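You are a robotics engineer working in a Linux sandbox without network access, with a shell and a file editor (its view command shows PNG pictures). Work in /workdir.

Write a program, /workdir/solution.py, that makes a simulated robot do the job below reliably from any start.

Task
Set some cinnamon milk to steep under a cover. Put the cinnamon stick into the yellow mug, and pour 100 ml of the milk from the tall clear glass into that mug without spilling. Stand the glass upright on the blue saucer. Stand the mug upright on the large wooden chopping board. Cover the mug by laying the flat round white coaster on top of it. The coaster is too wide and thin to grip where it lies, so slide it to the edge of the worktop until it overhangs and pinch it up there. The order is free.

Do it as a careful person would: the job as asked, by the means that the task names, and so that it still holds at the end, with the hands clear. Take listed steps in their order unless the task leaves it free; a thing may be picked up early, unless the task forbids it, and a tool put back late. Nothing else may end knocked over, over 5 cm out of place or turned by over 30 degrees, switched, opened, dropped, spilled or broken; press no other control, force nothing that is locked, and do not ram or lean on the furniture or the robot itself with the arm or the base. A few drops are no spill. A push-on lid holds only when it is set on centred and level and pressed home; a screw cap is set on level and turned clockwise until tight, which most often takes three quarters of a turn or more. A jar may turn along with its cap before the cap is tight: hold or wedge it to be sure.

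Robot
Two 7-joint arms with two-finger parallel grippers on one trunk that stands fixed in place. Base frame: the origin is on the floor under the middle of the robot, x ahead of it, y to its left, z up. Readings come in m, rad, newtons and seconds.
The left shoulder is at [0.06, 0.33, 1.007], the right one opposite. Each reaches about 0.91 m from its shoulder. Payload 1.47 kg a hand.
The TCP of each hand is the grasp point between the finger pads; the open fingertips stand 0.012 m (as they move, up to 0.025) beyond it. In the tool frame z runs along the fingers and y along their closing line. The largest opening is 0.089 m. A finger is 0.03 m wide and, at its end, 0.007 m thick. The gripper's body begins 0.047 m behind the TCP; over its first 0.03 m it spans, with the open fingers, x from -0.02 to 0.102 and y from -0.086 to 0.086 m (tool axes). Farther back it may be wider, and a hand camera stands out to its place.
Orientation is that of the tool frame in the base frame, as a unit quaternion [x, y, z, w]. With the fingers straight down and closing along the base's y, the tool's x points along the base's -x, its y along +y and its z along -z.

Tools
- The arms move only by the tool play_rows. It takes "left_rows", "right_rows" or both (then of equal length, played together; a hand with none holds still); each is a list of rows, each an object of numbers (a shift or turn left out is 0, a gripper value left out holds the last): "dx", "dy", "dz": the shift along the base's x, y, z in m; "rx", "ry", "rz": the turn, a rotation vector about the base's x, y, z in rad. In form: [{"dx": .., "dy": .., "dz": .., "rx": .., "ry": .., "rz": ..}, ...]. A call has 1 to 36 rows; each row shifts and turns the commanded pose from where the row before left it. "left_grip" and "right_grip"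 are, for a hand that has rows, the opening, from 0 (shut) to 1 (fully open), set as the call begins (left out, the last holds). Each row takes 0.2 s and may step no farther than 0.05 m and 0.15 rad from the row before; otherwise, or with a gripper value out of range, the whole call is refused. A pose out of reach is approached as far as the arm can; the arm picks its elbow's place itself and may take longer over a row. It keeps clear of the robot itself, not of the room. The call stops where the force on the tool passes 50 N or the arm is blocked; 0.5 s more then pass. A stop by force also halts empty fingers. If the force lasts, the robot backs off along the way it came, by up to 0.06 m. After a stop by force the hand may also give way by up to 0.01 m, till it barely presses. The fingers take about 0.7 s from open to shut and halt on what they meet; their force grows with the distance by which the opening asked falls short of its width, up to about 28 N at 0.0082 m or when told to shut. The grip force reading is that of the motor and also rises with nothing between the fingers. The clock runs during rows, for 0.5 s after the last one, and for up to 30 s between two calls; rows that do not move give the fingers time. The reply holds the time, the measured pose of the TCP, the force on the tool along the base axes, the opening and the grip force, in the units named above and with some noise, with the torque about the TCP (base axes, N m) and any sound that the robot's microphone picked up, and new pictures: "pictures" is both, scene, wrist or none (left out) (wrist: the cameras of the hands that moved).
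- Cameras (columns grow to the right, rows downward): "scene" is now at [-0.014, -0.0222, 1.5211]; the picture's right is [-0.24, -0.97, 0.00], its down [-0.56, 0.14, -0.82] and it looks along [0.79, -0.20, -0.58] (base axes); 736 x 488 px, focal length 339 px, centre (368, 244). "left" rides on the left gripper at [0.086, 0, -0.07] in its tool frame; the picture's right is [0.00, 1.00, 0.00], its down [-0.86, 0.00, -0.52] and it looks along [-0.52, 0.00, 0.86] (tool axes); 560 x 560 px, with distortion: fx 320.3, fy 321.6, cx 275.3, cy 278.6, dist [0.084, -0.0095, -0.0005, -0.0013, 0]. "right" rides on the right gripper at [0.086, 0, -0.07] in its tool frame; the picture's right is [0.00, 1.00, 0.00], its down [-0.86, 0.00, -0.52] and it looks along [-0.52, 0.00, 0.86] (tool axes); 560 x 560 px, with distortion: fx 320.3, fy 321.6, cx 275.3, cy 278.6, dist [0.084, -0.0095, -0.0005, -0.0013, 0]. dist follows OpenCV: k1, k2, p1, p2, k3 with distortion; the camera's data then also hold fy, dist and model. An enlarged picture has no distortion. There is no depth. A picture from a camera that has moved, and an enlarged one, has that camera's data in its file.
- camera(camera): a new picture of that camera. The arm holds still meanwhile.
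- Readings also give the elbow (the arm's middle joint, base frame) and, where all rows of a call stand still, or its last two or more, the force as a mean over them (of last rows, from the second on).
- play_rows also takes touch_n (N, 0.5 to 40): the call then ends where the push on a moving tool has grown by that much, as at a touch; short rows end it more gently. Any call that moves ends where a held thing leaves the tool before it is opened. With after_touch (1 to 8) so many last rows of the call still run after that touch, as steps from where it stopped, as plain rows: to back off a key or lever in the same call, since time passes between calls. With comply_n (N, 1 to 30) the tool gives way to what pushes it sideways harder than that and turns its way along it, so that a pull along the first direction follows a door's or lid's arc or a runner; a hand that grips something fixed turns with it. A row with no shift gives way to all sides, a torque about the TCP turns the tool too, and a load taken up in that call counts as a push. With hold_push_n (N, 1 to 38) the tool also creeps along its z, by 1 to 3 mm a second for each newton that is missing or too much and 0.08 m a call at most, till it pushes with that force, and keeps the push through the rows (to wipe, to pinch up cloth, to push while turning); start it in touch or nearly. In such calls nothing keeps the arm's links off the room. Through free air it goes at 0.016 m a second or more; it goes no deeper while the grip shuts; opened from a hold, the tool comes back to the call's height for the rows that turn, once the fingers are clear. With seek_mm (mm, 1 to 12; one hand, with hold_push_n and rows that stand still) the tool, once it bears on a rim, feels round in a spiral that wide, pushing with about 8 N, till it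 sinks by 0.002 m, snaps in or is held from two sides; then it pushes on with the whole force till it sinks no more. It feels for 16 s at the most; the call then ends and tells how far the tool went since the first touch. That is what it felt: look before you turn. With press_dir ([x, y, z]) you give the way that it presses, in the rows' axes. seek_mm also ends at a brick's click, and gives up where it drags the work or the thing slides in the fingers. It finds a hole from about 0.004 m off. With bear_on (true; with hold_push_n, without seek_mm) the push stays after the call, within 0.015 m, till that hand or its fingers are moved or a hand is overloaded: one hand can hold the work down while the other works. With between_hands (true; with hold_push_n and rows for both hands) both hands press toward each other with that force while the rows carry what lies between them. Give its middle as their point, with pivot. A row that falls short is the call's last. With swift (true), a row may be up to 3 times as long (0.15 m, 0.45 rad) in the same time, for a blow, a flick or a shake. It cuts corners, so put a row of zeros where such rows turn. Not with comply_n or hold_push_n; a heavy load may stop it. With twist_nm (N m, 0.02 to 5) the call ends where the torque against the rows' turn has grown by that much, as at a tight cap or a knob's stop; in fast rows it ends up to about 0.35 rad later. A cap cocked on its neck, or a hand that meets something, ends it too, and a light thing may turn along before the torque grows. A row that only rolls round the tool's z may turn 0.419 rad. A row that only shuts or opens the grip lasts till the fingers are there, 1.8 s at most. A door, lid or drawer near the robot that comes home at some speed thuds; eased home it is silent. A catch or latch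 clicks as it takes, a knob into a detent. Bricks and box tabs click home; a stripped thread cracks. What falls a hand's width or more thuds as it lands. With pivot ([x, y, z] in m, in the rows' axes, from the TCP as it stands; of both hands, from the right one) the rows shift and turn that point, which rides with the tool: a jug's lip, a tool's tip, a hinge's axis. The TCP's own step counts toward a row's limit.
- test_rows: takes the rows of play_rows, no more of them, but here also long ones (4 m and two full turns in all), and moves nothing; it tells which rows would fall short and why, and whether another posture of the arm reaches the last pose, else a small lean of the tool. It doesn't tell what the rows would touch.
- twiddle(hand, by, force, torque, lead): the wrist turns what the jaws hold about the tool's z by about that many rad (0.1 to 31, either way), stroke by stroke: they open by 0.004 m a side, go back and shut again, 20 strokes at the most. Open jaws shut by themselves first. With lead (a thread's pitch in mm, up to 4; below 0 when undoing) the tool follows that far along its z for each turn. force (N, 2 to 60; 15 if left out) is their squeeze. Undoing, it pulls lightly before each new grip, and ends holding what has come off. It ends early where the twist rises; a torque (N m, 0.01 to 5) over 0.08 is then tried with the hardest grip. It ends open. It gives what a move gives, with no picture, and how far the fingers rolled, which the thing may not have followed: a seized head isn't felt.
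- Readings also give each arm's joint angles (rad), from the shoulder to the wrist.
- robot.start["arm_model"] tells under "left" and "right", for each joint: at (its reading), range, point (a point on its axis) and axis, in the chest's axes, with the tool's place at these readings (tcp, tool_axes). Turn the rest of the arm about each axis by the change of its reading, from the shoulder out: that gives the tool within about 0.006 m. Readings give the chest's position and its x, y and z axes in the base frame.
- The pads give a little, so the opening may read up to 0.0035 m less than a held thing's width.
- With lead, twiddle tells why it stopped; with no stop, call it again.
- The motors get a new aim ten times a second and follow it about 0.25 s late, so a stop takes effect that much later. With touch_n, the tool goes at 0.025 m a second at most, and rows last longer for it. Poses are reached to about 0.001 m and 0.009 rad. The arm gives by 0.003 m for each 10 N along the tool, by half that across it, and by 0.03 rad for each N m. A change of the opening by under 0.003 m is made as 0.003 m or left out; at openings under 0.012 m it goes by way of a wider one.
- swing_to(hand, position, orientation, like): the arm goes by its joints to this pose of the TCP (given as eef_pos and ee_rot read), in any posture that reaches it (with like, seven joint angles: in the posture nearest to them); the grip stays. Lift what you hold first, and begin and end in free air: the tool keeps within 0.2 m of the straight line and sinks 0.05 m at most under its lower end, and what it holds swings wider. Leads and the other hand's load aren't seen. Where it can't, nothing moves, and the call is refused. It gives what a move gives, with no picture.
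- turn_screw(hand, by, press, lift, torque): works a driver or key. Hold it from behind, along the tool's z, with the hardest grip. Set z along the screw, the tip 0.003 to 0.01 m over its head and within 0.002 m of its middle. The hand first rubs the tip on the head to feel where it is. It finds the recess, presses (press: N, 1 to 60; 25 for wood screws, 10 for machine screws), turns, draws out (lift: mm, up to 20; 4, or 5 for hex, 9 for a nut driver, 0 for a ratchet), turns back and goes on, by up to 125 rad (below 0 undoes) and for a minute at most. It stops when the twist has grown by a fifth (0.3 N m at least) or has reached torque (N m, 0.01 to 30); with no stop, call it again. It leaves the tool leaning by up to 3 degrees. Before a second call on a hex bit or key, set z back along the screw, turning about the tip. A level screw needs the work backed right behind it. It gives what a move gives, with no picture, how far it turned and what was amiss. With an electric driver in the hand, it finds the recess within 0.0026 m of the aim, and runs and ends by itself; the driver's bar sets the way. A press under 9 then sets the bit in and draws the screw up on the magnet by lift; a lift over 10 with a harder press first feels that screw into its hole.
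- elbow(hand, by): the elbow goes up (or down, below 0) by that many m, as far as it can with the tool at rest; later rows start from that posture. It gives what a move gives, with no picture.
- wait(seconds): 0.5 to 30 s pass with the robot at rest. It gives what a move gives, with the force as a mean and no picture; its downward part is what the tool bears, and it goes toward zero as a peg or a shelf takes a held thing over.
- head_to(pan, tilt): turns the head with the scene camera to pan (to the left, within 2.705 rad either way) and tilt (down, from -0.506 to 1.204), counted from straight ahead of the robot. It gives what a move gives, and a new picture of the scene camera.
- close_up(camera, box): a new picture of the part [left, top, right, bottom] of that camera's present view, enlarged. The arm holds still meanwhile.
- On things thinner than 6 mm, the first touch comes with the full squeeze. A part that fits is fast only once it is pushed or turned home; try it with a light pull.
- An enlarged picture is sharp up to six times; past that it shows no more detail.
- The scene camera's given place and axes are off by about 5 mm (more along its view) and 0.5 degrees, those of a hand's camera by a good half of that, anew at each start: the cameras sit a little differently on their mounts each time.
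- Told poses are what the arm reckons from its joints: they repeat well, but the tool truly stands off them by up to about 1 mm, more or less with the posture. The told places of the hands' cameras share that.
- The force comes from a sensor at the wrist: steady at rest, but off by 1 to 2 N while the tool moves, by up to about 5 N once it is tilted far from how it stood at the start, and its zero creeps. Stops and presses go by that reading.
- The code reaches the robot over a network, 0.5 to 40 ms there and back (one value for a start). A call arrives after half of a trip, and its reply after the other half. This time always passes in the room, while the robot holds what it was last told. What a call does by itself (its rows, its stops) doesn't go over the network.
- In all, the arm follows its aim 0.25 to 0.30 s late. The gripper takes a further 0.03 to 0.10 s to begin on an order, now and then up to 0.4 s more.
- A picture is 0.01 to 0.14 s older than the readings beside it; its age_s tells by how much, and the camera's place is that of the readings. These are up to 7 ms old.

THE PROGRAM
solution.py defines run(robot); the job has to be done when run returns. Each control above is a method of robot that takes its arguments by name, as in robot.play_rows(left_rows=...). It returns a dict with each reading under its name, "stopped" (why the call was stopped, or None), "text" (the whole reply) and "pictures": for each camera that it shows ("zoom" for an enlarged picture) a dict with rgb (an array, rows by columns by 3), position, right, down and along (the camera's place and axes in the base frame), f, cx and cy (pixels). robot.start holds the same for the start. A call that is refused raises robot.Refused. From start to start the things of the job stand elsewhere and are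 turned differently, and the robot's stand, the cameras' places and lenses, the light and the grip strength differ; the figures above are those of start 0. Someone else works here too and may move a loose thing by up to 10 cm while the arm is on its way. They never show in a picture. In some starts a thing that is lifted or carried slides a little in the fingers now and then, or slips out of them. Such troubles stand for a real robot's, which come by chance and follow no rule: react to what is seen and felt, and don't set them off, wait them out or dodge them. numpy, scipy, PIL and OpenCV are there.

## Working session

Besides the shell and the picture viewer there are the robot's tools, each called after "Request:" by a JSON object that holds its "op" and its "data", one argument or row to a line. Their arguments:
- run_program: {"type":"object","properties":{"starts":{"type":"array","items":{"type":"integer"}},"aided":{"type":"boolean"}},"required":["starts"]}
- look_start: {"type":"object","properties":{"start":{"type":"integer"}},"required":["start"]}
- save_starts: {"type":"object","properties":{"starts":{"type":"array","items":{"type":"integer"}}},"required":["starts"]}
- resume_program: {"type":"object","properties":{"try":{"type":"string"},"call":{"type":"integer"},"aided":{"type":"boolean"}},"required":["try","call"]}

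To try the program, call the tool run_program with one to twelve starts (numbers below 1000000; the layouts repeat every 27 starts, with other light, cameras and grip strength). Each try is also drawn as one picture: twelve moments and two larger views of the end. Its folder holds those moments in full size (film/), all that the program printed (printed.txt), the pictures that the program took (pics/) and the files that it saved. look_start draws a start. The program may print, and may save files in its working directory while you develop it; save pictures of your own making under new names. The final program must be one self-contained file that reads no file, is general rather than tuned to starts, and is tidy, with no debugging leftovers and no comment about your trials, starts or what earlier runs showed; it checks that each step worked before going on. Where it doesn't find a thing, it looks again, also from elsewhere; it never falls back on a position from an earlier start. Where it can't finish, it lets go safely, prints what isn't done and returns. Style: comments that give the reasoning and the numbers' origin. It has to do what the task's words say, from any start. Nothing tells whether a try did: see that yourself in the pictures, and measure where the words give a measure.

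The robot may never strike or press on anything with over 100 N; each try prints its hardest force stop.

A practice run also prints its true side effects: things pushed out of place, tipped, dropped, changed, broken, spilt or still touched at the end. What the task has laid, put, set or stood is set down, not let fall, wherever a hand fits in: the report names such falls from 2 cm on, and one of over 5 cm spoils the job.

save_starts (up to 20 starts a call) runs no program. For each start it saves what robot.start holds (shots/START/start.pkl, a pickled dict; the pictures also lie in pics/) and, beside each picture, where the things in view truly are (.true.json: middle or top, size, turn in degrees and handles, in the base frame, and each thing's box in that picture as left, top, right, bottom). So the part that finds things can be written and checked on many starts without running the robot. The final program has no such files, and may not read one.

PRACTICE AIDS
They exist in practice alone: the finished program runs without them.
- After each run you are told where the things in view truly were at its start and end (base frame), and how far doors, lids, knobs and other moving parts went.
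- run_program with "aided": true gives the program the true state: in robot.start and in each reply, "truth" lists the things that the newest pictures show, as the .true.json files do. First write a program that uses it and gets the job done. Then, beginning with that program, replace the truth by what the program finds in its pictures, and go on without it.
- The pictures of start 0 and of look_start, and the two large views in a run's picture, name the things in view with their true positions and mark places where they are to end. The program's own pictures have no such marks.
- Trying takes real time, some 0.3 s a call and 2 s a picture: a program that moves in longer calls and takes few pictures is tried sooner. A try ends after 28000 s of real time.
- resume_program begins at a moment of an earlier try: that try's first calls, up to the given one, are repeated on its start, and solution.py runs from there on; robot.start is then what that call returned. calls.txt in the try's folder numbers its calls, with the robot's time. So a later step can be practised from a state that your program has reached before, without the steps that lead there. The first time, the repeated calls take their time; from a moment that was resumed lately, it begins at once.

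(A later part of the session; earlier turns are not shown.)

```bash
cd /workdir; cat src/f_body.py src/g_job.py
```

```text
# ---------------------------------------------------------------------------------------------
# Driving the robot
# ---------------------------------------------------------------------------------------------

# The most that a row of 0.2 s shifts and turns; the robot allows 0.05 m and 0.15 rad.
BRISK, CAREFUL = (0.04, 0.14), (0.022, 0.08)


class Body:
    """The robot's controls, with its newest readings kept."""

    def __init__(self, robot):
        self.robot, self.readings = robot, robot.start
        self.arms = {hand: Arm(robot.start, hand) for hand in HANDS}

    def call(self, control, **arguments):
        try:
            reply = getattr(self.robot, control)(**arguments)
        except self.robot.Refused as refusal:
            raise Trouble(f"{control} was refused: {refusal}") from refusal
        if "left_eef_pos" in reply:
            self.readings = reply
        return reply

    def pose(self, hand):
        return (np.array(self.readings[hand + "_eef_pos"]),
                Rotation.from_quat(self.readings[hand + "_ee_rot"]).as_matrix())

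    def joints(self, hand):
        return np.array(self.readings[hand + "_joint angles"])

    def width(self, hand):
        return self.readings[hand + "_gripper_width"]

    def play(self, hand, steps, **extras):
        """Play rows of (shift, turn), 36 to a call. Returns why they stopped, or None."""
        rows = [dict(zip(("dx", "dy", "dz", "rx", "ry", "rz"), map(float, step))) for step in steps]
        for first in range(0, len(rows), 36):
            reply = self.call("play_rows", **{hand + "_rows": rows[first:first + 36]}, **extras)
            if reply["stopped"]:
                return reply["stopped"]
        return None

    def steps_through(self, hand, legs, pace, eased):
        place, frame = self.pose(hand)
        steps = []
        for leg in legs:
            whole = np.r_[leg.place - place, turn_between(frame, leg.frame)]
            size = max(np.linalg.norm(whole[:3]) / pace[0], np.linalg.norm(whole[3:]) / pace[1])
            # An eased leg follows half a cosine, whose top speed is pi / 2 times its mean.
            marks = np.linspace(0, 1, int(size * (np.pi / 2 if eased else 1)) + 2)
            steps += list(np.outer(np.diff((1 - np.cos(np.pi * marks)) / 2 if eased else marks), whole))
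            place, frame = leg.place, leg.frame
        return steps

    def move(self, hand, legs, pace=BRISK, eased=True):
        """Go through the legs and make sure of having arrived."""
        # The arm trails its aim by 0.3 s, so a still row lets the last reading catch up.
        stopped = self.play(hand, self.steps_through(hand, legs, pace, eased) + [np.zeros(6)])
        place, frame = self.pose(hand)
        if stopped:
            raise Trouble(f"the {hand} arm was stopped: {stopped}")
        if (np.linalg.norm(place - legs[-1].place) > 0.006
                or np.linalg.norm(turn_between(frame, legs[-1].frame)) > 3 * DEG):
            raise Trouble(f"the {hand} arm fell short")

    def feel(self, hand, legs, force, step=0.005):
        """Creep through the legs until the force on the tool changes. Returns whether it did."""
        stopped = self.play(hand, self.steps_through(hand, legs, (step, 0.04), False), touch_n=force)
        if stopped and "as much as was asked" not in stopped:
            raise Trouble(f"the {hand} arm was stopped: {stopped}")
        return bool(stopped)

    def shifted(self, hand, shift):
        place, frame = self.pose(hand)
        return Leg(place + shift, frame, self.width(hand))

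    def grip(self, hand, opening):
        """Set the jaws and return their width once they have come to rest."""
        self.play(hand, np.zeros((5, 6)), **{hand + "_grip": float(np.clip(opening / OPEN, 0, 1))})
        return self.width(hand)

    def swing(self, hand, joints):
        """Go to a posture, in pieces short enough that the robot keeps to the line that was checked."""
        start = self.joints(hand)
        pieces = int(np.abs(joints - start).max() / 1.4) + 1
        for posture in np.linspace(start, joints, pieces + 1)[1:]:
            place, frame, _, _ = self.arms[hand].forward(posture[None])
            reply = self.call("swing_to", hand=hand, position=place[0].tolist(), like=posture.tolist(),
                              orientation=Rotation.from_matrix(frame[0]).as_quat().tolist())
            if reply["stopped"]:
                raise Trouble(f"the {hand} arm was stopped: {reply['stopped']}")

    def picture(self, camera):
        return self.call("camera", camera=camera)["pictures"][camera]


# ---------------------------------------------------------------------------------------------
# The job
# ---------------------------------------------------------------------------------------------

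class Job:
    def __init__(self, robot):
        self.body = Body(robot)
        self.eyes = Eyes(self.body)
        self.scene = self.eyes.find_worktop()
        self.moves = Moves(self.scene, self.body.arms)
        self.busy = set(HANDS)      # the arms that are not parked
        self.held = None            # the name of what is held, the hand, and the choices made for it
        self.poured = False

    # ----- getting about -----

    def planner(self, hand):
        arms, other = self.body.arms, HANDS[1 - HANDS.index(hand)]
        resting = robot_obstacles(arms, hand, parked(arms[other], other, self.scene))
        return Planner(hand, arms[hand], {**self.scene.obstacles(), **resting})

    def plans(self, stages, breadth=30):
        """Plans for a whole step, by either arm from any posture, best first."""
        return sorted((plan for hand in HANDS for plan in
                       self.planner(hand).search(stages, self.body.joints(hand), {}, True, breadth)),
                      key=lambda plan: plan.cost)

    def onward(self, hand, stages, choice):
        """The legs and choices of the next stage, such that the later ones can follow from it."""
        for breadth in (20, 120):
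            plans = self.planner(hand).search(stages, self.body.joints(hand), choice, False, breadth)
            if plans:
                return plans[0].stages[0]
        raise Trouble(f"the {hand} arm has no clear way on from where it is")

    def way_to(self, hand, joints):
        """Postures through which an arm can swing clear to the given one, or None."""
        planner, start = self.planner(hand), self.body.joints(hand)
        rest = parked(self.body.arms[hand], hand, self.scene)
        # Besides the straight way: with the shoulder raised halfway, and by the parked posture.
        raised = (start + joints) / 2 - (0, 0.5, 0, 0, 0, 0, 0)
        folded = np.r_[(start[0] + joints[0]) / 2, rest[1:]]
        for way in ([joints], [raised, joints], [folded, joints], [rest, joints]):
            if all(planner.swing_clearance(a, b[None], OPEN)[0] > 0.015 for a, b in zip([start] + way, way)):
                return way
        return None

    def park(self, hands=HANDS):
        for hand in hands:
            if hand in self.busy:
                rest = parked(self.body.arms[hand], hand, self.scene)
                for posture in self.way_to(hand, rest) or [rest]:
                    self.body.swing(hand, posture)
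                self.busy.discard(hand)

    def begin(self, stages):
        """Swing the best-placed arm to where a step begins, with the other one parked."""
        for breadth in (30, 150):
            for plan in self.plans(stages, breadth):
                way = self.way_to(plan.hand, plan.first)
                if way:
                    self.park([hand for hand in HANDS if hand != plan.hand])
                    self.busy.add(plan.hand)
                    self.body.grip(plan.hand, plan.stages[0][0][0].width)
                    for posture in way:
                        self.body.swing(plan.hand, posture)
                    trace("begin", plan.hand, plan.cost, plan.first, self.body.joints(plan.hand), len(way))
                    return plan.hand
        raise NoWay("neither arm has a clear way")

    def reach(self, name, stages):
        """Do a step's first stage, which ends just before a thing, and see that it is still there."""
        hand = self.begin(stages)
        self.eyes.look_over(hand, self.scene, name)
        for _ in range(3):
            legs, choice = self.onward(hand, stages, {})
            self.body.move(hand, legs)
            if self.eyes.look_at(hand, self.scene, name) < 0.02:
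                return hand, choice
        raise Trouble(f"the {name} does not stay where it is seen")

    def close_on(self, hand, name):
        # The full squeeze comes 0.0082 under a thing's width. Asking for no less than that keeps
        # the jaws from shoving the thing about, should it slip from between them.
        found = self.body.grip(hand, WIDTHS[name] - 0.011)
        trace("grip", name, found, self.body.readings[hand + "_finger_force"])
        if abs(found - WIDTHS[name] + 0.001) > 0.0045:
            raise Trouble(f"the jaws shut to {found:.3f} m, which is not the {name}")

    def regard(self, hand, name, choice):
        """See how the held vessel sits in the fingers now."""
        if abs(self.body.width(hand) - WIDTHS[name]) > 0.006:
            self.held = None
            raise Trouble(f"the {name} has slipped out of the fingers")
        grip = self.eyes.held(hand, name, choice["grip"])
        place, frame = self.body.pose(hand)
        choice = {**choice, "grip": grip, "foot": place + frame @ grip.foot,
                  "azimuth": bearing(frame @ grip.frame[:, 0])}
        self.held = name, hand, choice
        return choice

    def secure(self, hand, name, choice):
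        """As regard, but a vessel that has slid far is not taken any further."""
        choice = self.regard(hand, name, choice)
        grip, first = choice["grip"], choice["first grip"]
        if (np.linalg.norm(grip.foot - first.foot) > 0.016
                or np.linalg.norm(turn_between(grip.frame, first.frame)) > 6 * DEG):
            raise Trouble(f"the {name} has slid in the fingers")
        return choice

    # ----- the mug and the glass -----

    def pick_vessel(self, name, later):
        take = partial(self.moves.take_vessel, name)
        hand, choice = self.reach(name, [partial(self.moves.reach_vessel, name), take] + later)
        (before, around), choice = self.onward(hand, [take] + later, choice)
        self.body.move(hand, [before])
        if self.body.feel(hand, [around], 6.0):
            raise Trouble(f"the fingers met something on their way round the {name}")
        self.body.move(hand, [around])
        self.close_on(hand, name)
        choice = self.regard(hand, name, choice)
        choice["first grip"] = choice["grip"]
        self.body.move(hand, [self.body.shifted(hand, UP * 0.02)], CAREFUL)
        return hand, self.secure(hand, name, choice)

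    def convey(self, hand, name, stages, choice, check):
        """Carry a vessel through a stage, all but its last leg, and stop to look at any jolt.

        A vessel that slips lands and drags, which changes the force by about its weight, 3 N.
        """
        for _ in range(6):
            legs, planned = self.onward(hand, stages, choice)
            jolted = self.body.feel(hand, legs[:-1], 2.8)
            trace("convey", name, jolted, self.body.readings["time_s"], self.body.readings[hand + "_force"], self.body.readings[hand + "_finger_force"])
            if not jolted:
                return check(hand, name, planned), planned["foot"]
            self.body.call("wait", seconds=1.0)
            choice = check(hand, name, choice)
        raise Trouble(f"the {name} keeps meeting something")

    def stand(self, hand, name, spot, choice):
        """Lower the held vessel onto a spot, let go and withdraw."""
        axes = turn(UP * choice["azimuth"])
        over, under = (carrying(choice["grip"], spot + UP * rise, axes, 0) for rise in (0.012, -0.012))
        self.body.feel(hand, [over], 2.8)
        if not self.body.feel(hand, [under], 2.5, 0.0015):
            raise Trouble(f"the {name} met nothing to stand on")
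        trace("stood", name, self.body.pose(hand)[0] - under.place - UP * 0.012, self.body.readings[hand + "_force"])
        self.scene.things[name] = Thing(spot, choice["azimuth"] + choice["handle"])
        self.body.grip(hand, OPEN)
        self.held = None
        legs, _ = self.onward(hand, [partial(self.moves.leave_vessel, name)],
                              {**choice, "leg": self.body.shifted(hand, 0)})
        self.body.move(hand, legs[:1], CAREFUL)
        self.body.move(hand, [self.body.shifted(hand, UP * 0.04)])
        self.eyes.look_at(hand, self.scene, name)
        self.body.move(hand, legs[1:])

    def deliver(self, hand, name, spots, base, choice):
        """Take the held vessel to the best of the spots on a base, which may have been moved meanwhile."""
        for _ in range(3):
            stages = [partial(self.moves.put_vessel, name, spots()), partial(self.moves.leave_vessel, name)]
            choice, aim = self.convey(hand, name, stages, choice, self.secure)
            self.eyes.look_below(hand, self.scene, base)
            spot = min((spot for spot, _ in spots()), key=lambda spot: flat(spot - aim))
            if flat(spot - aim) < 0.02:
                return self.stand(hand, name, spot, choice)
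        raise Trouble(f"the {base} does not stay where it is seen")

    def mug_to_board(self):
        later = [partial(self.moves.put_vessel, "mug", self.moves.board_spots()),
                 partial(self.moves.leave_vessel, "mug")]
        hand, choice = self.pick_vessel("mug", later)
        self.deliver(hand, "mug", self.moves.board_spots, "board", choice)

    def saucer_spots(self):
        return [(self.scene.things["saucer"].foot + UP * SAUCER_WELL, 0.0)]

    def glass_stages(self):
        return [partial(self.moves.put_vessel, "glass", self.saucer_spots()), partial(self.moves.leave_vessel, "glass")]

    def glass_to_saucer(self):
        hand, choice = self.pick_vessel("glass", self.glass_stages())
        self.deliver(hand, "glass", self.saucer_spots, "saucer", choice)

    def pour_milk(self):
        later = [self.moves.bring_glass, self.moves.tip_glass] + self.glass_stages()
        hand, choice = self.pick_vessel("glass", later)
        choice, _ = self.convey(hand, "glass", later, choice, self.secure)
        self.eyes.look_below(hand, self.scene, "mug")
        self.body.move(hand, [self.moves.tipped(choice, 0.0)], CAREFUL)
        last = 0.0
        for tilt in (30, 45, 55, 60, 74, 55, 0):
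            step = 3.0 if tilt <= 45 else 1.5 if tilt <= 60 else 0.7
            self.body.move(hand, [self.moves.tipped(choice, angle * DEG) for angle in
                                  np.linspace(last, tilt, int(abs(tilt - last) / step) + 2)[1:]], CAREFUL, eased=False)
            self.body.call("wait", seconds=4 if tilt == 74 else 1)
            self.eyes.held(hand, "glass", choice["grip"])
            last = tilt
        self.poured = True
        self.deliver(hand, "glass", self.saucer_spots, "saucer", self.secure(hand, "glass", choice))

    # ----- the stick -----

    def stick_stages(self):
        return [self.moves.reach_stick, self.moves.take_stick, self.moves.bring_stick, self.moves.put_stick]

    def stick_to_mug(self):
        stages = self.stick_stages()
        hand, choice = self.reach("stick", stages)
        (over, down, lifted, raised), choice = self.onward(hand, stages[1:], choice)
        self.body.move(hand, [over, down._replace(place=down.place + UP * 0.008)])
        if not self.body.feel(hand, [down._replace(place=down.place - UP * 0.006)], 3.0, 0.0012):
            raise Trouble("the fingertips did not meet the worktop beside the stick")
        trace("stick touch", self.body.pose(hand)[0] - down.place, self.body.readings[hand + "_force"])
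        self.body.move(hand, [self.body.shifted(hand, UP * 0.0015)])
        self.close_on(hand, "stick")
        self.body.move(hand, [lifted, raised])
        legs, choice = self.onward(hand, stages[2:], choice)
        self.body.move(hand, legs)
        self.eyes.look_below(hand, self.scene, "mug")
        trace("stick width", self.body.width(hand))
        (over, inside, out, high), choice = self.onward(hand, stages[3:], choice)
        self.body.move(hand, [over, inside._replace(place=inside.place + UP * 0.07)])
        touched = self.body.feel(hand, [inside], 2.5)
        trace("stick in", touched, self.body.pose(hand)[0] - inside.place, self.body.readings[hand + "_force"])
        self.body.grip(hand, STICK_WIDTH + 0.007)
        self.body.move(hand, [out], CAREFUL)
        self.eyes.look_at(hand, self.scene, "mug")
        self.body.move(hand, [high])
        del self.scene.things["stick"]

    # ----- the coaster -----

    def cover_stages(self):
        return [self.moves.reach_overhang, self.moves.pinch_coaster, self.moves.bring_coaster,
                self.moves.lay_coaster]

    def overhang_places(self):
        """Places at the edge from which the coaster can be pinched and laid on, with their costs."""
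        scene, coaster = self.scene, self.scene.things["coaster"]
        straight = coaster.foot - scene.inward * (scene.depth(coaster.foot) - OVERHANG_DEPTH)
        places = []
        for aside in (0.0, 0.04, -0.04, 0.09, -0.09, 0.15, -0.15):
            scene.things["coaster"] = Thing(straight + scene.leftward * aside, 0.0)
            places += [(scene.things["coaster"].foot, plan.cost + 4 * abs(aside))
                       for plan in self.plans(self.cover_stages(), 12)[:1]]
        scene.things["coaster"] = coaster
        return places

    def slide_coaster(self):
        stages = [self.moves.reach_coaster, partial(self.moves.slide_coaster, self.overhang_places())]
        hand, choice = self.reach("coaster", stages)
        (over, down, drawn, off, high), choice = self.onward(hand, stages[1:], choice)
        self.body.move(hand, [over])
        if not self.body.feel(hand, [down._replace(place=down.place - UP * 0.004)], 3.0, 0.0012):
            raise Trouble("the fingertips did not meet the coaster")
        trace("press", self.body.pose(hand)[0] - down.place, self.body.readings[hand + "_force"])
        steps = self.body.steps_through(hand, [self.body.shifted(hand, drawn.place - down.place)], (0.01, 0.1), True)
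        stopped = self.body.play(hand, steps, hold_push_n=6.0, press_dir=[0, 0, -1])
        trace("drawn", stopped, self.body.pose(hand)[0] - drawn.place, self.body.readings[hand + "_force"])
        self.scene.things["coaster"] = Thing(choice["foot"], 0.0)
        self.body.move(hand, [off, high])
        self.eyes.look_at(hand, self.scene, "coaster")

    def cover_mug(self):
        stages = self.cover_stages()
        hand, choice = self.reach("coaster", stages)
        (before, around, lifted), choice = self.onward(hand, stages[1:], choice)
        self.body.move(hand, [before])
        if self.body.feel(hand, [around], 3.0, 0.004):
            raise Trouble("the fingers met something on their way round the coaster")
        self.body.move(hand, [around])
        self.close_on(hand, "coaster")
        self.body.move(hand, [lifted], CAREFUL)
        self.eyes.held(hand, "coaster", choice["grip"])
        legs, choice = self.onward(hand, stages[2:], choice)
        self.body.move(hand, legs, CAREFUL)
        self.eyes.held(hand, "coaster", choice["grip"])
        self.eyes.look_below(hand, self.scene, "mug")
        (over, laid, back, high), choice = self.onward(hand, stages[3:], choice)
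        self.body.move(hand, [over], CAREFUL)
        touched = self.body.feel(hand, [laid._replace(place=laid.place - UP * 0.003)], 2.0, 0.0012)
        trace("laid", touched, self.body.pose(hand)[0] - laid.place, self.body.readings[hand + "_force"])
        self.body.grip(hand, 0.025)
        self.scene.things["coaster"] = Thing(self.scene.things["mug"].foot + UP * MUG_HEIGHT, 0.0)
        self.body.move(hand, [back], CAREFUL)
        self.body.move(hand, [high])
        self.eyes.look_at(hand, self.scene, "coaster")

    # ----- the whole -----

    def withdraw(self, hand):
        """Take an empty hand up and away, backing out first if it may be round something."""
        place, frame = self.body.pose(hand)
        if place[2] < HIGH - 0.02:
            back = place - at_height(frame[:, 2], 0) * STAND_OFF
            self.body.move(hand, [Leg(back, frame, OPEN), self.moves.overhead(hand, back, frame, OPEN)], CAREFUL)

    def recover(self):
        """Put down whatever is held, park, and look at everything afresh."""
        if self.held:
            name, hand, choice = self.held
            choice = self.regard(hand, name, choice)
            stages = [partial(self.moves.put_vessel, name, self.scene.free_spots(name, choice["foot"])),
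                      partial(self.moves.leave_vessel, name)]
            choice, spot = self.convey(hand, name, stages, choice, self.regard)
            self.stand(hand, name, spot, choice)
        for hand in self.busy:
            self.body.grip(hand, OPEN)
            self.withdraw(hand)
        self.park()
        self.eyes.survey(self.scene)

    def steps_left(self):
        """The steps that are still to do and may come next, in the order in which they are best done."""
        things, steps = self.scene.things, []
        if not self.scene.on_board(things["mug"].foot, MUG_RADIUS + 0.01):
            steps.append(self.mug_to_board)
        if not self.poured:
            steps.append(self.pour_milk)
        elif flat(things["glass"].foot - things["saucer"].foot) > 0.014:
            steps.append(self.glass_to_saucer)
        if "stick" in things:
            steps.append(self.stick_to_mug)
        if not steps and flat(things["coaster"].foot - things["mug"].foot) > 0.012:
            overhangs = self.scene.depth(things["coaster"].foot) < OVERHANG_DEPTH + 0.01
            steps.append(self.cover_mug if overhangs or things["coaster"].foot[2] > TOP + 0.05 else self.slide_coaster)
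        return steps

    def do(self):
        self.park()
        self.eyes.survey(self.scene)
        for _ in range(14):
            steps = self.steps_left()
            if not steps:
                break
            for step in steps:
                try:
                    trace("STEP", step.__name__, self.body.readings["time_s"])
                    step()
                except NoWay as trouble:
                    print(trouble)
                    continue
                except Trouble as trouble:
                    print(trouble)
                    self.recover()
                break
            else:
                break
        self.park()
        self.eyes.survey(self.scene)


def run(robot):
    Job(robot).do()
```

```bash
cd /workdir; cat src/e1_view.py src/e2_find.py
```

```text
# ---------------------------------------------------------------------------------------------
# Pictures
# ---------------------------------------------------------------------------------------------

class View:
    """A picture with its camera's place and lens; the shift corrects the place, in camera axes."""

    def __init__(self, picture, shift=(0.0, 0.0, 0.0)):
        self.rgb = picture["rgb"].astype(np.float32)
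        self.axes = np.array([picture["right"], picture["down"], picture["along"]], float)
        self.position = np.array(picture["position"], float) + shift @ self.axes
        self.focal = np.array([picture["f"], picture.get("fy", picture["f"])], float)
        self.centre = np.array([picture["cx"], picture["cy"]], float)
        self.distortion = picture.get("dist", (0.0,) * 5)
        self.clear = np.pad(np.ones(np.subtract(self.rgb.shape[:2], 6), np.float32), 3)

    def project(self, points):
        """Pixel places of points; those beside or behind the camera land outside the picture."""
        local = (points - self.position) @ self.axes.T
        x, y = np.moveaxis(np.clip(local[..., :2] / np.maximum(local[..., 2:], 1e-6), -1.7, 1.7), -1, 0)
        k1, k2, p1, p2, k3 = self.distortion
        r = x * x + y * y
        gain = 1 + r * (k1 + r * (k2 + r * k3))
        return self.centre + self.focal * np.stack([x * gain + 2 * p1 * x * y + p2 * (r + 2 * x * x),
                                                    y * gain + 2 * p2 * x * y + p1 * (r + 2 * y * y)], -1)

    def sample(self, image, pixels):
        """Values of an image at a one- or two-dimensional array of pixel places."""
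        # The camera's data count from the picture's corner, OpenCV from the first pixel's middle.
        places = (pixels - 0.5).astype(np.float32).reshape(-1, pixels.shape[-2], 2)
        values = cv2.remap(image, places, None, cv2.INTER_LINEAR, borderMode=cv2.BORDER_REPLICATE)
        return values.reshape(pixels.shape[:-1] + image.shape[2:])

    def shows(self, pixels):
        return self.sample(self.clear, pixels) > 0.5

    def silhouette(self, points):
        """The pixels that a convex body with these points would cover."""
        hull = cv2.convexHull(np.round(self.project(points)).astype(np.int32))
        return cv2.fillConvexPoly(np.zeros_like(self.clear), hull, 1.0)

    def hide(self, points):
        self.clear *= 1 - self.silhouette(points)


class Patch:
    """A level grid of points, onto which pictures are laid as if seen from straight above."""

    def __init__(self, middle, yaw, half_sizes, cell):
        self.middle, self.yaw, self.cell = at_height(middle, 0.0), yaw, cell
        along, across = (np.arange(-int(half / cell), int(half / cell) + 1) * cell for half in half_sizes)
        self.points = (self.middle + along[:, None, None] * heading(yaw)
                       + across[None, :, None] * heading(yaw + np.pi / 2))

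    def seen_in(self, view, z):
        """The picture on this grid at a height, and which cells the picture covers."""
        pixels = view.project(self.points + UP * z)
        # Where a cell spans several pixels, they are averaged first.
        span = self.cell * view.focal[0] / np.linalg.norm(self.middle + UP * z - view.position)
        return view.sample(blurred(view.rgb, max(0.5, 0.4 * span)), pixels), view.shows(pixels)


def blurred(image, sigma):
    return cv2.GaussianBlur(image, (0, 0), sigma)


def ramp(values, low, high):
    return np.clip((values - low) / (high - low), 0, 1)


# Colours are compared as logarithms of ratios, which the light's strength does not change.
# The 12 added to each keeps the grain of dark parts from counting as colour.

def lightness(rgb):
    return np.log(rgb.mean(-1) + 12)


def yellowness(rgb):
    """Up to 0.1 for the worktop, about 0.2 for the board, and 0.3 to 1.5 for the mug."""
    return np.maximum(np.log((np.minimum(rgb[..., 0], rgb[..., 1]) + 12) / (rgb[..., 2] + 12)), 0)


def warmth(rgb):
    """Up to 0.18 for the worktop, 0.15 more for the board, about 1 for the stick, -1 for the saucer."""
    return np.log((rgb[..., 0] + 12) / (rgb[..., 2] + 12))


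def is_light(rgb):
    """Half as bright as the worktop or more; the worktop is the brightest tenth of any picture."""
    grey = rgb.mean(-1)
    return grey > 0.5 * max(np.percentile(grey, 90), 150)


def is_brown(rgb):
    """Red over green over blue, unlike the mug (red equals green) and crimson (blue over green)."""
    return (np.log((rgb[..., 0] + 12) / (rgb[..., 1] + 12)) > 0.25) & (yellowness(rgb) > 0.2)


def edges(channel, covered, faintest):
    """Slopes down and across an image, scaled so that any edge well above the grain has length one."""
    slopes = np.stack(np.gradient(blurred(channel, 0.8)), -1) * covered[..., None]
    squares = (slopes ** 2).sum(-1)
    grain = max(faintest, 2 * np.sqrt(np.median(squares[covered]))) if covered.any() else faintest
    return (slopes / np.sqrt(squares + grain ** 2)[..., None]).astype(np.float32)


# ---------------------------------------------------------------------------------------------
# Finding things that stand or lie on the worktop
# ---------------------------------------------------------------------------------------------

def correlate(image, kernel):
    return cv2.filter2D(image.astype(np.float32), -1, kernel.astype(np.float32),
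                        borderType=cv2.BORDER_CONSTANT)


def polar_grid(radius, cell):
    steps = np.arange(-int(radius / cell) - 4, int(radius / cell) + 5) * cell
    return np.hypot(steps[:, None], steps), np.arctan2(steps, steps[:, None])


def ring_match(slopes, covered, radius, cell, rising=False, arc=None):
    """For each cell, how well edges run round it at a radius: 1 is perfect, 0 is chance.

    With "rising" the channel has to grow outward there; otherwise any step or line counts.
    "arc" limits the match to the half that faces that direction.
    """
    distance, angle = polar_grid(radius, cell)
    weight = np.exp(-0.5 * ((distance - radius) / max(cell, 0.001)) ** 2)
    if arc is not None:
        weight *= np.cos(angle - arc) > 0
    weight /= weight.sum()
    a, b = slopes[..., 0], slopes[..., 1]
    if not rising:
        a, b, angle = a * a - b * b, 2 * a * b, 2 * angle
    match = correlate(a, weight * np.cos(angle)) + correlate(b, weight * np.sin(angle))
    # A ring that is partly out of view is judged by the rest, if that is most of it.
    return match / np.maximum(correlate(covered, weight), 0.6)


def band_mean(image, covered, inner, outer, cell):
    """For each cell, the image's mean between two radii round it."""
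    distance, _ = polar_grid(outer, cell)
    band = (distance >= inner) & (distance <= outer)
    band = band / band.sum()
    return correlate(image * covered, band) / np.maximum(correlate(covered, band), 0.4)


def saucer_match(view, patch, z):
    rgb, covered = patch.seen_in(view, z + SAUCER_HEIGHT - 0.001)
    rim = ring_match(edges(warmth(rgb), covered, 0.06), covered, SAUCER_RADIUS, patch.cell, rising=True)
    return rim * ramp(band_mean(warmth(rgb) < -0.35, covered, 0.04, 0.06, patch.cell), 0.15, 0.4)


def saucer_glimpse(view, patch, z):
    """For when the hand hides its rim: the disc that takes in all that is blue and nothing white."""
    rgb, covered = patch.seen_in(view, z + SAUCER_HEIGHT - 0.004)
    blue = covered & (warmth(rgb) < -0.3)
    white = covered & is_light(rgb) & (warmth(rgb) > -0.1)
    disc = polar_grid(SAUCER_RADIUS, patch.cell)[0] < SAUCER_RADIUS
    return correlate(1.0 * blue - white, disc) / max(blue.sum(), 0.1 * disc.sum())


def mug_match(view, patch, z):
    """The mug is white inside, so its rim is a yellow ring whichever way one looks at it."""
    rgb, covered = patch.seen_in(view, z + MUG_HEIGHT)
    yellow, cell = yellowness(rgb), patch.cell
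    inner = ring_match(edges(yellow, covered, 0.03), covered, MUG_INNER, cell, rising=True)
    excess = (band_mean(yellow, covered, MUG_INNER, MUG_INNER + 0.004, cell)
              - band_mean(yellow, covered, 0, MUG_INNER - 0.005, cell))
    return inner * ramp(excess, 0.04, 0.16)


def coaster_match(view, patch, z):
    """White on white, the coaster shows only by the thin line of its edge."""
    rgb, covered = patch.seen_in(view, z + COASTER_HEIGHT - 0.001)
    edge = ring_match(edges(lightness(rgb), covered, 0.003), covered, COASTER_RADIUS, patch.cell)
    pale = (np.abs(warmth(rgb)) < 0.3) & is_light(rgb)
    return edge * ramp(band_mean(pale, covered, 0, 0.06, patch.cell), 0.45, 0.7)


def glass_match(view, patch, z):
    """The clear glass shows by the colourless ring of its rim and by the near half of its foot."""
    rgb, covered = patch.seen_in(view, z + GLASS_HEIGHT)
    rim = ring_match(edges(lightness(rgb), covered, 0.004), covered, GLASS_BORE[1], patch.cell)
    rim *= ramp(band_mean(yellowness(rgb) > 0.4, covered, 0.027, 0.036, patch.cell), 0.6, 0.3)
    rgb, covered = patch.seen_in(view, z + 0.001)
    foot = ring_match(edges(lightness(rgb), covered, 0.004), covered, GLASS_BORE[0], patch.cell,
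                      arc=bearing(view.position - patch.middle) - patch.yaw)
    return 0.7 * rim + 0.3 * foot


def peak(match, patch):
    """The place and value of a map's highest point, between the cells."""
    row, column = np.unravel_index(np.argmax(match), match.shape)
    around = np.s_[max(row - 2, 0):row + 3, max(column - 2, 0):column + 3]
    weight = np.maximum(match[around] - 0.8 * match[row, column], 0) + 1e-9
    return np.average(patch.points[around], axis=(0, 1), weights=weight), float(match[row, column])


# Each finder returns the best candidate as (place, yaw, score). "handicap" is taken off the score
# in each cell: much where the thing cannot be, a little away from where it was last seen.

def find_round(match, view, patch, z, handicap, _):
    place, score = peak(match(view, patch, z) - handicap, patch)
    return place, 0.0, score


def find_mug(view, patch, z, handicap, known_yaw):
    """The handle is where its line shows yellow outside the body, or else hidden by the body."""
    place, score = peak(mug_match(view, patch, z) - handicap, patch)
    foot, yaws = at_height(place, z), np.arange(-180, 180, 2) * DEG
    yellow = blurred(np.minimum(view.rgb[..., 0], view.rgb[..., 1]) - view.rgb[..., 2], 0.7)
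    full = np.median(view.sample(yellow, view.project(foot + circle(MUG_INNER + 0.002, MUG_HEIGHT, 40))))
    body = view.silhouette(foot + np.vstack([circle(MUG_RADIUS + 0.002, MUG_HEIGHT, 20),
                                             circle(MUG_RADIUS - 0.002, 0.0, 20)]))
    pixels = view.project(foot + np.array([[heading(yaw) * reach + UP * height
                                            for reach, height in HANDLE_LINE] for yaw in yaws]))
    votes = (ramp(view.sample(yellow, pixels), 0.55 * full, 0.95 * full + 1) - 0.4) * view.shows(pixels)
    votes = (votes * (1 - view.sample(body, pixels))).sum(1)
    if known_yaw is not None:
        votes += 0.3 * np.exp(5 * (np.cos(yaws - known_yaw) - 1))
    votes = sum(np.roll(votes, step) for step in range(-3, 4))
    return place, float(yaws[np.argmax(votes)]), score


def find_stick(view, patch, z, handicap, _):
    """A brown streak of the right size on light ground."""
    rgb, covered = patch.seen_in(view, z + STICK_HEIGHT * 0.6)
    count, labels, boxes, _ = cv2.connectedComponentsWithStats((is_brown(rgb) & covered).astype(np.uint8))
    light, best = is_light(rgb), (patch.middle, 0.0, 0.0)
    for label in range(1, count):
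        if 0.4 < boxes[label, cv2.CC_STAT_AREA] * patch.cell ** 2 / (STICK_LENGTH * STICK_WIDTH) < 2.2:
            blob = labels == label
            points = patch.points[blob]
            axes = np.linalg.svd(points - points.mean(0), full_matrices=False)[2]
            low, high = (points @ axes.T).min(0), (points @ axes.T).max(0)
            fringe = (cv2.dilate(blob.astype(np.uint8), np.ones((13, 13))) > 0) & ~blob
            score = (ramp(abs(high[0] - low[0] - STICK_LENGTH), 0.018, 0.006) * ramp(high[1] - low[1], 0.03, 0.02)
                     * light[fringe].mean() - handicap[blob].mean())
            if score > best[2]:
                best = (low + high) / 2 @ axes, bearing(axes[0]), float(score)
    return best


def find_board(view, patch, z, handicap, known_yaw):
    """The rectangle that takes in all the light wood and none of the white top, even if part is hidden."""
    rgb, covered = patch.seen_in(view, z + BOARD_HEIGHT * 0.7)
    warm = warmth(rgb)
    light = covered & is_light(rgb) & (warm > -0.15)
    if light.sum() < 50:
        return patch.middle, 0.0, 0.0
    # The least warm of the light cells tell the worktop's tint under this light and camera.
    excess = warm - min(np.percentile(warm[light], 20), 0.18)
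    kinds = (2 * ramp(excess, 0.05, 0.12) - 1) * light * (excess < 0.5)
    distance, angle = polar_grid(np.hypot(*BOARD_SIZE) / 2, patch.cell)
    # Three tenths of the board have to be in view for a full score.
    enough = max(np.maximum(kinds, 0).sum(), 0.3 * np.prod(BOARD_SIZE) / patch.cell ** 2)

    def best_at(yaw):
        spans = distance * np.abs([np.cos(angle + patch.yaw - yaw), np.sin(angle + patch.yaw - yaw)])
        inside = np.prod([ramp(size / 2 - span, -patch.cell / 2, patch.cell / 2)
                          for size, span in zip(BOARD_SIZE, spans)], axis=0)
        place, score = peak(correlate(kinds, inside) / enough - 0.1 * handicap, patch)
        turned = 0.0 if known_yaw is None else abs(np.sin(yaw - known_yaw))
        return place, yaw, score - 0.05 * turned

    best = max(map(best_at, (known_yaw or 0.0) + np.arange(-90, 90, 10) * DEG), key=lambda found: found[2])
    return max(map(best_at, best[1] + np.arange(-6, 7) * DEG), key=lambda found: found[2])


# For each thing: its finder, the cell to work in, its height, and the least score that is believed,
# about halfway between what the thing itself scores and what other things do.
Finder = namedtuple("Finder", "find cell height least")
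FINDERS = {"board": Finder(find_board, 0.005, BOARD_HEIGHT, 0.5),
           "saucer": Finder(partial(find_round, saucer_match), 0.0015, SAUCER_HEIGHT, 0.3),
           "mug": Finder(find_mug, 0.0012, MUG_HEIGHT, 0.4),
           "glass": Finder(partial(find_round, glass_match), 0.0012, GLASS_HEIGHT, 0.5),
           "coaster": Finder(partial(find_round, coaster_match), 0.0012, COASTER_HEIGHT, 0.38),
           "stick": Finder(find_stick, 0.0012, STICK_HEIGHT, 0.5)}


def stick_shows_in(view, mug):
    """Whether a square centimetre of brown is seen through the mug's mouth."""
    patch = Patch(mug, 0.0, (MUG_INNER, MUG_INNER), 0.001)
    rgb, covered = patch.seen_in(view, mug[2] + MUG_HEIGHT)
    within = np.linalg.norm(patch.points - patch.middle, axis=-1) < MUG_INNER - 0.003
    return (is_brown(rgb) & covered & within).sum() * patch.cell ** 2 > 0.0001


def front_edge(view, z, patch, facings):
    """The longest straight line with light behind it and dark before it: (facing, distance, length)."""
    rgb, covered = patch.seen_in(view, z)
    slopes = edges(lightness(rgb), covered, 0.15)
    strong = (slopes ** 2).sum(-1) > 0.1
    slopes, points = slopes[strong] @ turn(UP * patch.yaw)[:2, :2].T, patch.points[strong]
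    best = (0.0, 0.0, 0.0)
    for facing in facings:
        votes = np.maximum(slopes @ heading(facing)[:2], 0) ** 6
        distances = points @ heading(facing)
        sums, bins = np.histogram(distances, np.arange(0.2, 0.9, patch.cell), weights=votes)
        sums = np.convolve(sums, (0.25, 0.5, 0.25), "same")
        near = np.abs(distances - bins[np.argmax(sums)] - patch.cell / 2) < 2.5 * patch.cell
        if sums.max() * patch.cell > best[2]:
            best = facing, float(np.average(distances[near], weights=votes[near])), sums.max() * patch.cell
    return best
```

```bash
cd /workdir; cat src/e3_fit.py dev/aided_eyes.py dev/vis.py; ls runs
```

```text
def search_grid(score, start, reaches, rounds, count=7):
    """The parameters that score highest, by ever finer grids; score also gets the grid's pitch."""
    best, reaches = np.array(start, float), np.array(reaches, float)
    unit = np.stack(np.meshgrid(*[np.linspace(-1, 1, count if reach else 1) for reach in reaches]), -1)
    for _ in range(rounds):
        trials = best + unit.reshape(-1, len(best)) * reaches
        values = score(trials, 2 * reaches[0] / (count - 1))
        best, reaches = trials[np.argmax(values)], reaches * 3 / (count - 1)
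    return best, float(values.max())


def camera_shift(view):
    """How far a hand's camera is off its told place, from the outline of its open fingers.

    The view is in the tool's frame. Returns the shift and how well the outline fits, up to 1.
    """
    # The corners of one finger as the camera sees them: along its back, over the tip, down the pad.
    corners = np.array([(0.015, 0.0062, -0.002), (0.015, 0.0062, 0.012), (0.015, 0.0010, 0.012),
                        (0.012, 0.0, 0.012), (-0.013, 0.0, 0.012), (-0.015, 0.0, 0.010),
                        (-0.015, 0.0, -0.020)]) + (0, OPEN / 2, 0)
    shares = np.linspace(0.15, 0.85, 8)[:, None]
    lines = np.array([corners[i] + shares * (corners[i + 1] - corners[i]) for i in (0, 1, 3, 5)])
    lines = np.concatenate([lines, lines[:, ::-1] * (1, -1, 1)])
    way = np.gradient(view.project(lines), axis=1)
    outward = (way[..., ::-1] * (-1, 1) / np.linalg.norm(way, axis=-1, keepdims=True)).reshape(-1, 2)
    grey = view.rgb.mean(-1)
    # Anything well lighter than the black fingers counts alike as background.
    light = ramp(grey, *(np.percentile(grey, 90) * np.array([0.2, 0.5])))

    def score(shifts, pitch):
        pixels = view.project(lines.reshape(-1, 3) - (shifts @ view.axes)[:, None])
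        blur = max(1.0, 0.5 * pitch * view.focal[0] / 0.11)
        smooth = cv2.GaussianBlur(light, (0, 0), blur)
        return (view.sample(smooth, pixels + blur * outward) - view.sample(smooth, pixels - blur * outward)).mean(1)

    shift, value = search_grid(score, np.zeros(3), np.full(3, 0.012), 8)
    return shift, value / 0.6


def snap(view, channel, outline, start, step):
    """The parameters that lay an outline on the nearest steps of a channel, and the share that fits.

    The channel rises by "step" or more toward the outline's right, as one walks along it.
    """
    channel, best = cv2.GaussianBlur(channel, (0, 0), 1.0), np.array(start, float)
    for reach in (12, 6, 3):
        pixels = view.project(outline(best))
        way = np.gradient(pixels, axis=-2)
        across = (way[..., ::-1] * (-1, 1) / np.linalg.norm(way, axis=-1, keepdims=True)).reshape(-1, 2)
        pixels, offsets = pixels.reshape(-1, 2), np.linspace(-reach, reach, 8 * reach + 1)
        probes = pixels[:, None] + offsets[:, None] * across[:, None]
        rises = view.sample(channel, probes + 1.5 * across[:, None]) - view.sample(channel, probes - 1.5 * across[:, None])
        targets = probes[np.arange(len(probes)), rises.argmax(1)]
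        weights = ramp(rises.max(1), 0.3 * step, step) * view.shows(targets)

        def misses(trial):
            return ((view.project(outline(trial)).reshape(-1, 2) - targets) * across).sum(1)

        best = least_squares(lambda trial: weights * misses(trial), best, loss="cauchy", f_scale=reach / 3, x_scale="jac").x
    return best, float(np.mean(weights * (np.abs(misses(best)) < 1.5)))


def best_line(view, lines, labels):
    """Of closely spaced lines, the label of the one that an edge runs along, and the match, up to 1."""
    # Milk differs most from the board and the mug in the blue channel.
    slopes = edges(np.log(view.rgb[..., 2] + 12), view.clear > 0, 0.008)
    pixels = view.project(lines)
    way = np.gradient(pixels, axis=1)
    way = way[..., ::-1] / np.linalg.norm(way, axis=-1, keepdims=True)
    slopes = view.sample(slopes, pixels)
    match = (((slopes ** 2).sum(-1) - 2 * (slopes * way).sum(-1) ** 2) * view.shows(pixels)).mean(1)
    near = np.abs(np.arange(len(match)) - np.argmax(match)) < 20
    weight = np.maximum(match - 0.7 * match.max(), 0) * near
    return float(np.average(labels, weights=weight + 1e-12)), float(match.max())


FOOTR = 0.0255
RIMS = {"mug": (0.0355, MUG_HEIGHT), "glass": (0.0285, GLASS_HEIGHT)}


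def seat_in_fingers(view, name, grip):
    """A held vessel's grip as its rim shows it, and how much of the rim fits, up to 1.

    The view is in the tool's frame. Between flat pads a thing can only shift along them and turn
    about their closing line.
    """
    radius, height = RIMS[name]
    centre = grip.foot + grip.frame[:, 2] * height
    ring = circle(1.0, 0.0, 80) @ grip.frame.T

    def rim(trials, size=radius):
        return size * ring @ np.swapaxes(turn(trials[..., 3:] * (0, 1, 0)), -1, -2) + centre + trials[..., None, :3]

    # The mug's rim is a yellow line; the glass's mirrors the dark gripper. Neither is 25 px wide.
    if name == "mug":
        channel = np.minimum(np.minimum(view.rgb[..., 0], view.rgb[..., 1]) - view.rgb[..., 2], 70)
    else:
        channel = -view.rgb.mean(-1)
    line = ramp(cv2.morphologyEx(cv2.GaussianBlur(channel, (0, 0), 1.0), cv2.MORPH_TOPHAT, np.ones((25, 25))), 10, 60)

    def score(trials, pitch):
        pixels = view.project(rim(trials, radius + 0.001))
        blur = max(3.0, 0.4 * pitch * view.focal[0] / 0.09)
        return (view.sample(cv2.GaussianBlur(line, (0, 0), blur), pixels) * view.shows(pixels)).mean(1)

    starts = [np.zeros(4)] + [search_grid(score, np.zeros(4), (reach, 0, reach, 10 * reach), 4, 11)[0]
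                              for reach in (0.008, 0.045)]
    best, share = max((snap(view, channel, rim, start, 20) for start in starts), key=lambda fit: fit[1])
    tilt = best[3]
    if name == "glass":
        # The rim's facets leave the tilt unsure by 3 degrees; the near edge of the foot settles it.
        tilts = tilt + np.arange(-6, 6, 0.1) * DEG
        foot = (circle(FOOTR, -height, 80)[24:57] @ grip.frame.T) @ np.swapaxes(turn(np.outer(tilts, (0, 1, 0))), 1, 2)
        found, match = best_line(view, foot + centre + best[:3], tilts)
        view.dbg = match
        tilt = found if match > 0.38 else tilt
    frame = turn((0, tilt, 0)) @ grip.frame
    return grip._replace(foot=centre + best[:3] - frame[:, 2] * height, frame=frame), share


def bore(z):
    return np.interp(z, (GLASS_FLOOR, GLASS_HEIGHT), GLASS_BORE)


def volume_under(level, tilt):
    """The glass's content up to a level surface that crosses its axis at a height, summed in slices."""
    z = np.linspace(GLASS_FLOOR, GLASS_HEIGHT, 400)
    cut = np.clip((z - level) / (bore(z) * max(np.tan(tilt), 1e-3)), -1, 1)
    return 1e6 * (GLASS_HEIGHT - GLASS_FLOOR) * np.mean(bore(z) ** 2 * (np.arccos(cut) - cut * np.sqrt(1 - cut ** 2)))


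def milk_in_glass(view, grip, up):
    """The volume in the held glass, and how well the far edge of the milk shows.

    The view and the upward direction are in the tool's frame.
    """
    lean = up @ grip.frame
    tilt = np.arccos(min(lean[2], 1.0))
    around = np.linspace(-AR, AR, 60) + 0.5 * np.arctan2(-lean[1], 0.2 - lean[0])
    rise = -(lean[0] * np.cos(around) + lean[1] * np.sin(around)) / lean[2]
    levels = np.arange(0.0, GLASS_HEIGHT - 0.005 - GLASS_BORE[1] * np.tan(tilt), 0.0002)
    z = levels[:, None]
    for _ in range(3):
        z = levels[:, None] + bore(z) * rise
    edge = np.stack([bore(z) * np.cos(around), bore(z) * np.sin(around), np.maximum(z, GLASS_FLOOR)], -1)
    level, match = best_line(view, edge @ grip.frame.T + grip.foot, levels)
    view.edge = edge[np.argmin(np.abs(levels - level))]
    return volume_under(level, tilt), match


AR = 1.3
# development only: takes the same pictures as the real eyes, answers from the truth, and logs both
import pickle
np.set_printoptions(precision=4,suppress=True,linewidth=170)
NAMES={'board':'large chopping board','mug':'yellow mug','glass':'tall glass','saucer':'saucer','coaster':'coaster','stick':'cinnamon stick'}
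def true_things(truth):
    out={}
    for t in truth or []:
        for n,k in NAMES.items():
            if t['name']==k:
                y=np.radians(t['yaw'])
                if n=='board': c=at_height(t.get('top',t.get('centre')),TOP)
                else:
                    c=np.array(t['centre'],float); c[2]-=t['size'][2]/2
                    if n=='mug': c-=0.0175*heading(y)
                out[n]=Thing(c,y)
    return out
class Eyes:
    def __init__(s,body): s.body=body; s.log=[]; s.last={}
    def note(s,tag,reply,cam,**kw):
        pic=dict(reply['pictures'][cam]); pic['rgb']=cv2.imencode('.png',pic['rgb'])[1]
        T=true_things(reply.get('truth'))
        rec=dict(tag=tag,cam=cam,pic=pic,truth=reply.get('truth'),time=s.body.readings['time_s'],
                 poses={h:s.body.pose(h) for h in HANDS},widths={h:s.body.width(h) for h in HANDS},joints={h:s.body.joints(h) for h in HANDS},**kw)
        with open('looks.pkl','ab') as f: pickle.dump(rec,f)
        for n,t in T.items():
            if n in s.last and n!=kw.get('name') and t.foot[2]<TOP+0.002 and s.last[n].foot[2]<TOP+0.002 and flat(t.foot-s.last[n].foot)>0.004: trace('  MOVED',n,t.foot-s.last[n].foot,'seen at',tag,kw.get('name'))
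        s.last.update(T); return T
    def snap(s,tag,hand,scene=None,**kw):
        return s.note(tag,s.body.call('camera',camera=hand),hand,prior={n:tuple(t) for n,t in scene.things.items()} if scene else None,**kw)
    def find_worktop(s):
        T=s.note('start',s.body.readings,'scene')
        if 'board' not in T: T=s.note('start2',s.body.call('head_to',pan=-0.5,tilt=0.72),'scene')
        b=T['board']; return Scene(b.yaw,b.foot@heading(b.yaw)-0.25)
    def survey(s,scene):
        b=s.last['board']
        for k in (0.15,0.6):
            X=b.foot+k*scene.leftward
            T=s.note('head',s.body.call('head_to',pan=bearing(X),tilt=0.72),'scene')
            if 'stick' in T and T['stick'].foot[2]>TOP+0.025: del T['stick']; scene.things.pop('stick',0)
            scene.things.update(T)
    def look_over(s,hand,scene,name):
        was=scene.things[name]; T=s.snap('over',hand,scene,name=name)
        if name in T and flat(T[name].foot-was.foot)>0.004: trace('  MOVED target (over)',name,T[name].foot-was.foot)
        scene.things.update({n:t for n,t in T.items() if n in scene.things})
    def look_at(s,hand,scene,name,tag='at'):
        was=scene.things[name]; T=s.snap(tag,hand,scene,name=name)
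        if name not in T: trace('  not in view',tag,name); return 0
        d=flat(T[name].foot-was.foot)
        if d>0.002: trace('  off',tag,name,T[name].foot-was.foot)
        scene.things[name]=T[name]; return d
    def look_below(s,hand,scene,name): return s.look_at(hand,scene,name,'below')
    def held(s,hand,name,grip):
        p,R=s.body.pose(hand)
        r=s.body.call('camera',camera=hand); s.note('held',r,hand,name=name,grip=tuple(grip))
        t=[t for t in r['truth'] if t['name']==NAMES[name]]
        if not t: trace('  held not in view',name); return grip
        t=t[0]; A=R@grip.frame; h={'mug':MUG_HEIGHT,'glass':GLASS_HEIGHT,'coaster':COASTER_HEIGHT}[name]
        c=np.array(t['centre'])-(0.0175*heading(np.radians(t['yaw'])) if name=='mug' else 0)
        model=np.degrees(np.arccos(min(1,A[2,2])))
        if model<15 and abs(t['tilt']-model)>2.5 and name!='coaster':
            ax=c-p; sg=np.sign(ax@A[:,0])*np.sign(ax@A[:,2]); A=turn(R[:,1]*-sg*np.radians(t['tilt']))@turn(UP*bearing(A[:,0])); trace('  TILTED',t['tilt'],sg)
        foot=(c-A[:,2]*h/2-p)@R; d=(foot-grip.foot)@grip.frame
        if np.abs(d).max()>0.002 or abs(t['tilt']-model)>1.5: trace('  held',name,'slide',d,'tilt',t['tilt'],'model %.1f'%model,'w',s.body.width(hand),'t',s.body.readings['time_s'])
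        return grip._replace(foot=foot,frame=R.T@A)
import sys,pickle,glob,time,numpy as np
import os
files=['a_head.py','b_geometry.py','c_plan.py','d_moves.py']+sorted(f for f in os.listdir('/workdir/src') if f.startswith('e') and f.endswith('.py'))
for f in files: exec(compile(open('/workdir/src/'+f).read(),'/workdir/src/'+f,'exec'))
np.set_printoptions(precision=4,suppress=True,linewidth=170)
def trace(*a): pass
NAMES={'board':'large chopping board','mug':'yellow mug','glass':'tall glass','saucer':'saucer','coaster':'coaster','stick':'cinnamon stick'}
def true_things(truth):
    out={}
    for t in truth or []:
        for n,k in NAMES.items():
            if t['name']==k:
                y=np.radians(t['yaw'])
                if n=='board': c=at_height(t.get('top',t.get('centre')),TOP)
                else:
                    c=np.array(t['centre'],float); c[2]-=t['size'][2]/2
                    if n=='mug': c-=0.0175*heading(y)
                out[n]=Thing(c,y)
    return out
def looks(pattern,tags=None,name=None):
    for f in sorted(glob.glob('/workdir/runs/'+pattern+'/looks.pkl')):
        with open(f,'rb') as h:
            i=0
            while True:
                try: r=pickle.load(h)
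                except EOFError: break
                i+=1
                if (tags and r['tag'] not in tags) or (name and r.get('name')!=name): continue
                r['pic']['rgb']=cv2.imdecode(r['pic']['rgb'],1); r['run']=f.split('/')[-2]; r['id']=r['run'].replace('_start','_')+':%d'%i; r['T']=true_things(r['truth'])
                yield r
def sheet(ims,cols,H,out='/workdir/v/a.png',labels=None):
    o=[]
    for i,im in enumerate(ims):
        im=np.clip(im,0,255).astype(np.uint8)
        if im.ndim==2: im=np.dstack([im]*3)
        s=H/im.shape[0]; im=np.ascontiguousarray(cv2.resize(im,(int(im.shape[1]*s),H),interpolation=cv2.INTER_AREA if s<1 else cv2.INTER_CUBIC)[...,::-1])
        if labels: cv2.putText(im,str(labels[i]),(3,12),0,0.4,(0,0,0),3);cv2.putText(im,str(labels[i]),(3,12),0,0.4,(0,255,255),1)
        o.append(im)
    rows=[np.hstack(o[i:i+cols]) for i in range(0,len(o),cols)]; W=max(r.shape[1] for r in rows)
    cv2.imwrite(out,np.vstack([np.pad(r,((0,0),(0,W-r.shape[1]),(0,0))) for r in rows]))
L=pickle.load(open('/workdir/dev/layouts.pkl','rb'))
def true_scene(s):
    T=true_things(L[s%27].values()); b=T['board']; sc=Scene(b.yaw,b.foot@heading(b.yaw)-0.25); return sc,T
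003_start0
004_start0
005_start0
006_start0
007_start0
008_start0
009_start1
010_start1
010_start28
010_start55
010_start82
011_start82
012_start10
012_start11
012_start12
012_start13
012_start2
012_start3
012_start4
012_start5
012_start6
012_start7
012_start8
012_start9
013_start14
013_start15
013_start16
013_start17
013_start18
013_start19
013_start20
013_start21
013_start22
013_start23
013_start26
013_start9
014_start1
015_start1
016_start3
016_start7
017_start0
017_start1
017_start18
017_start23
017_start3
017_start5
017_start6
017_start9
018_start0
019_start5
020_start5
```

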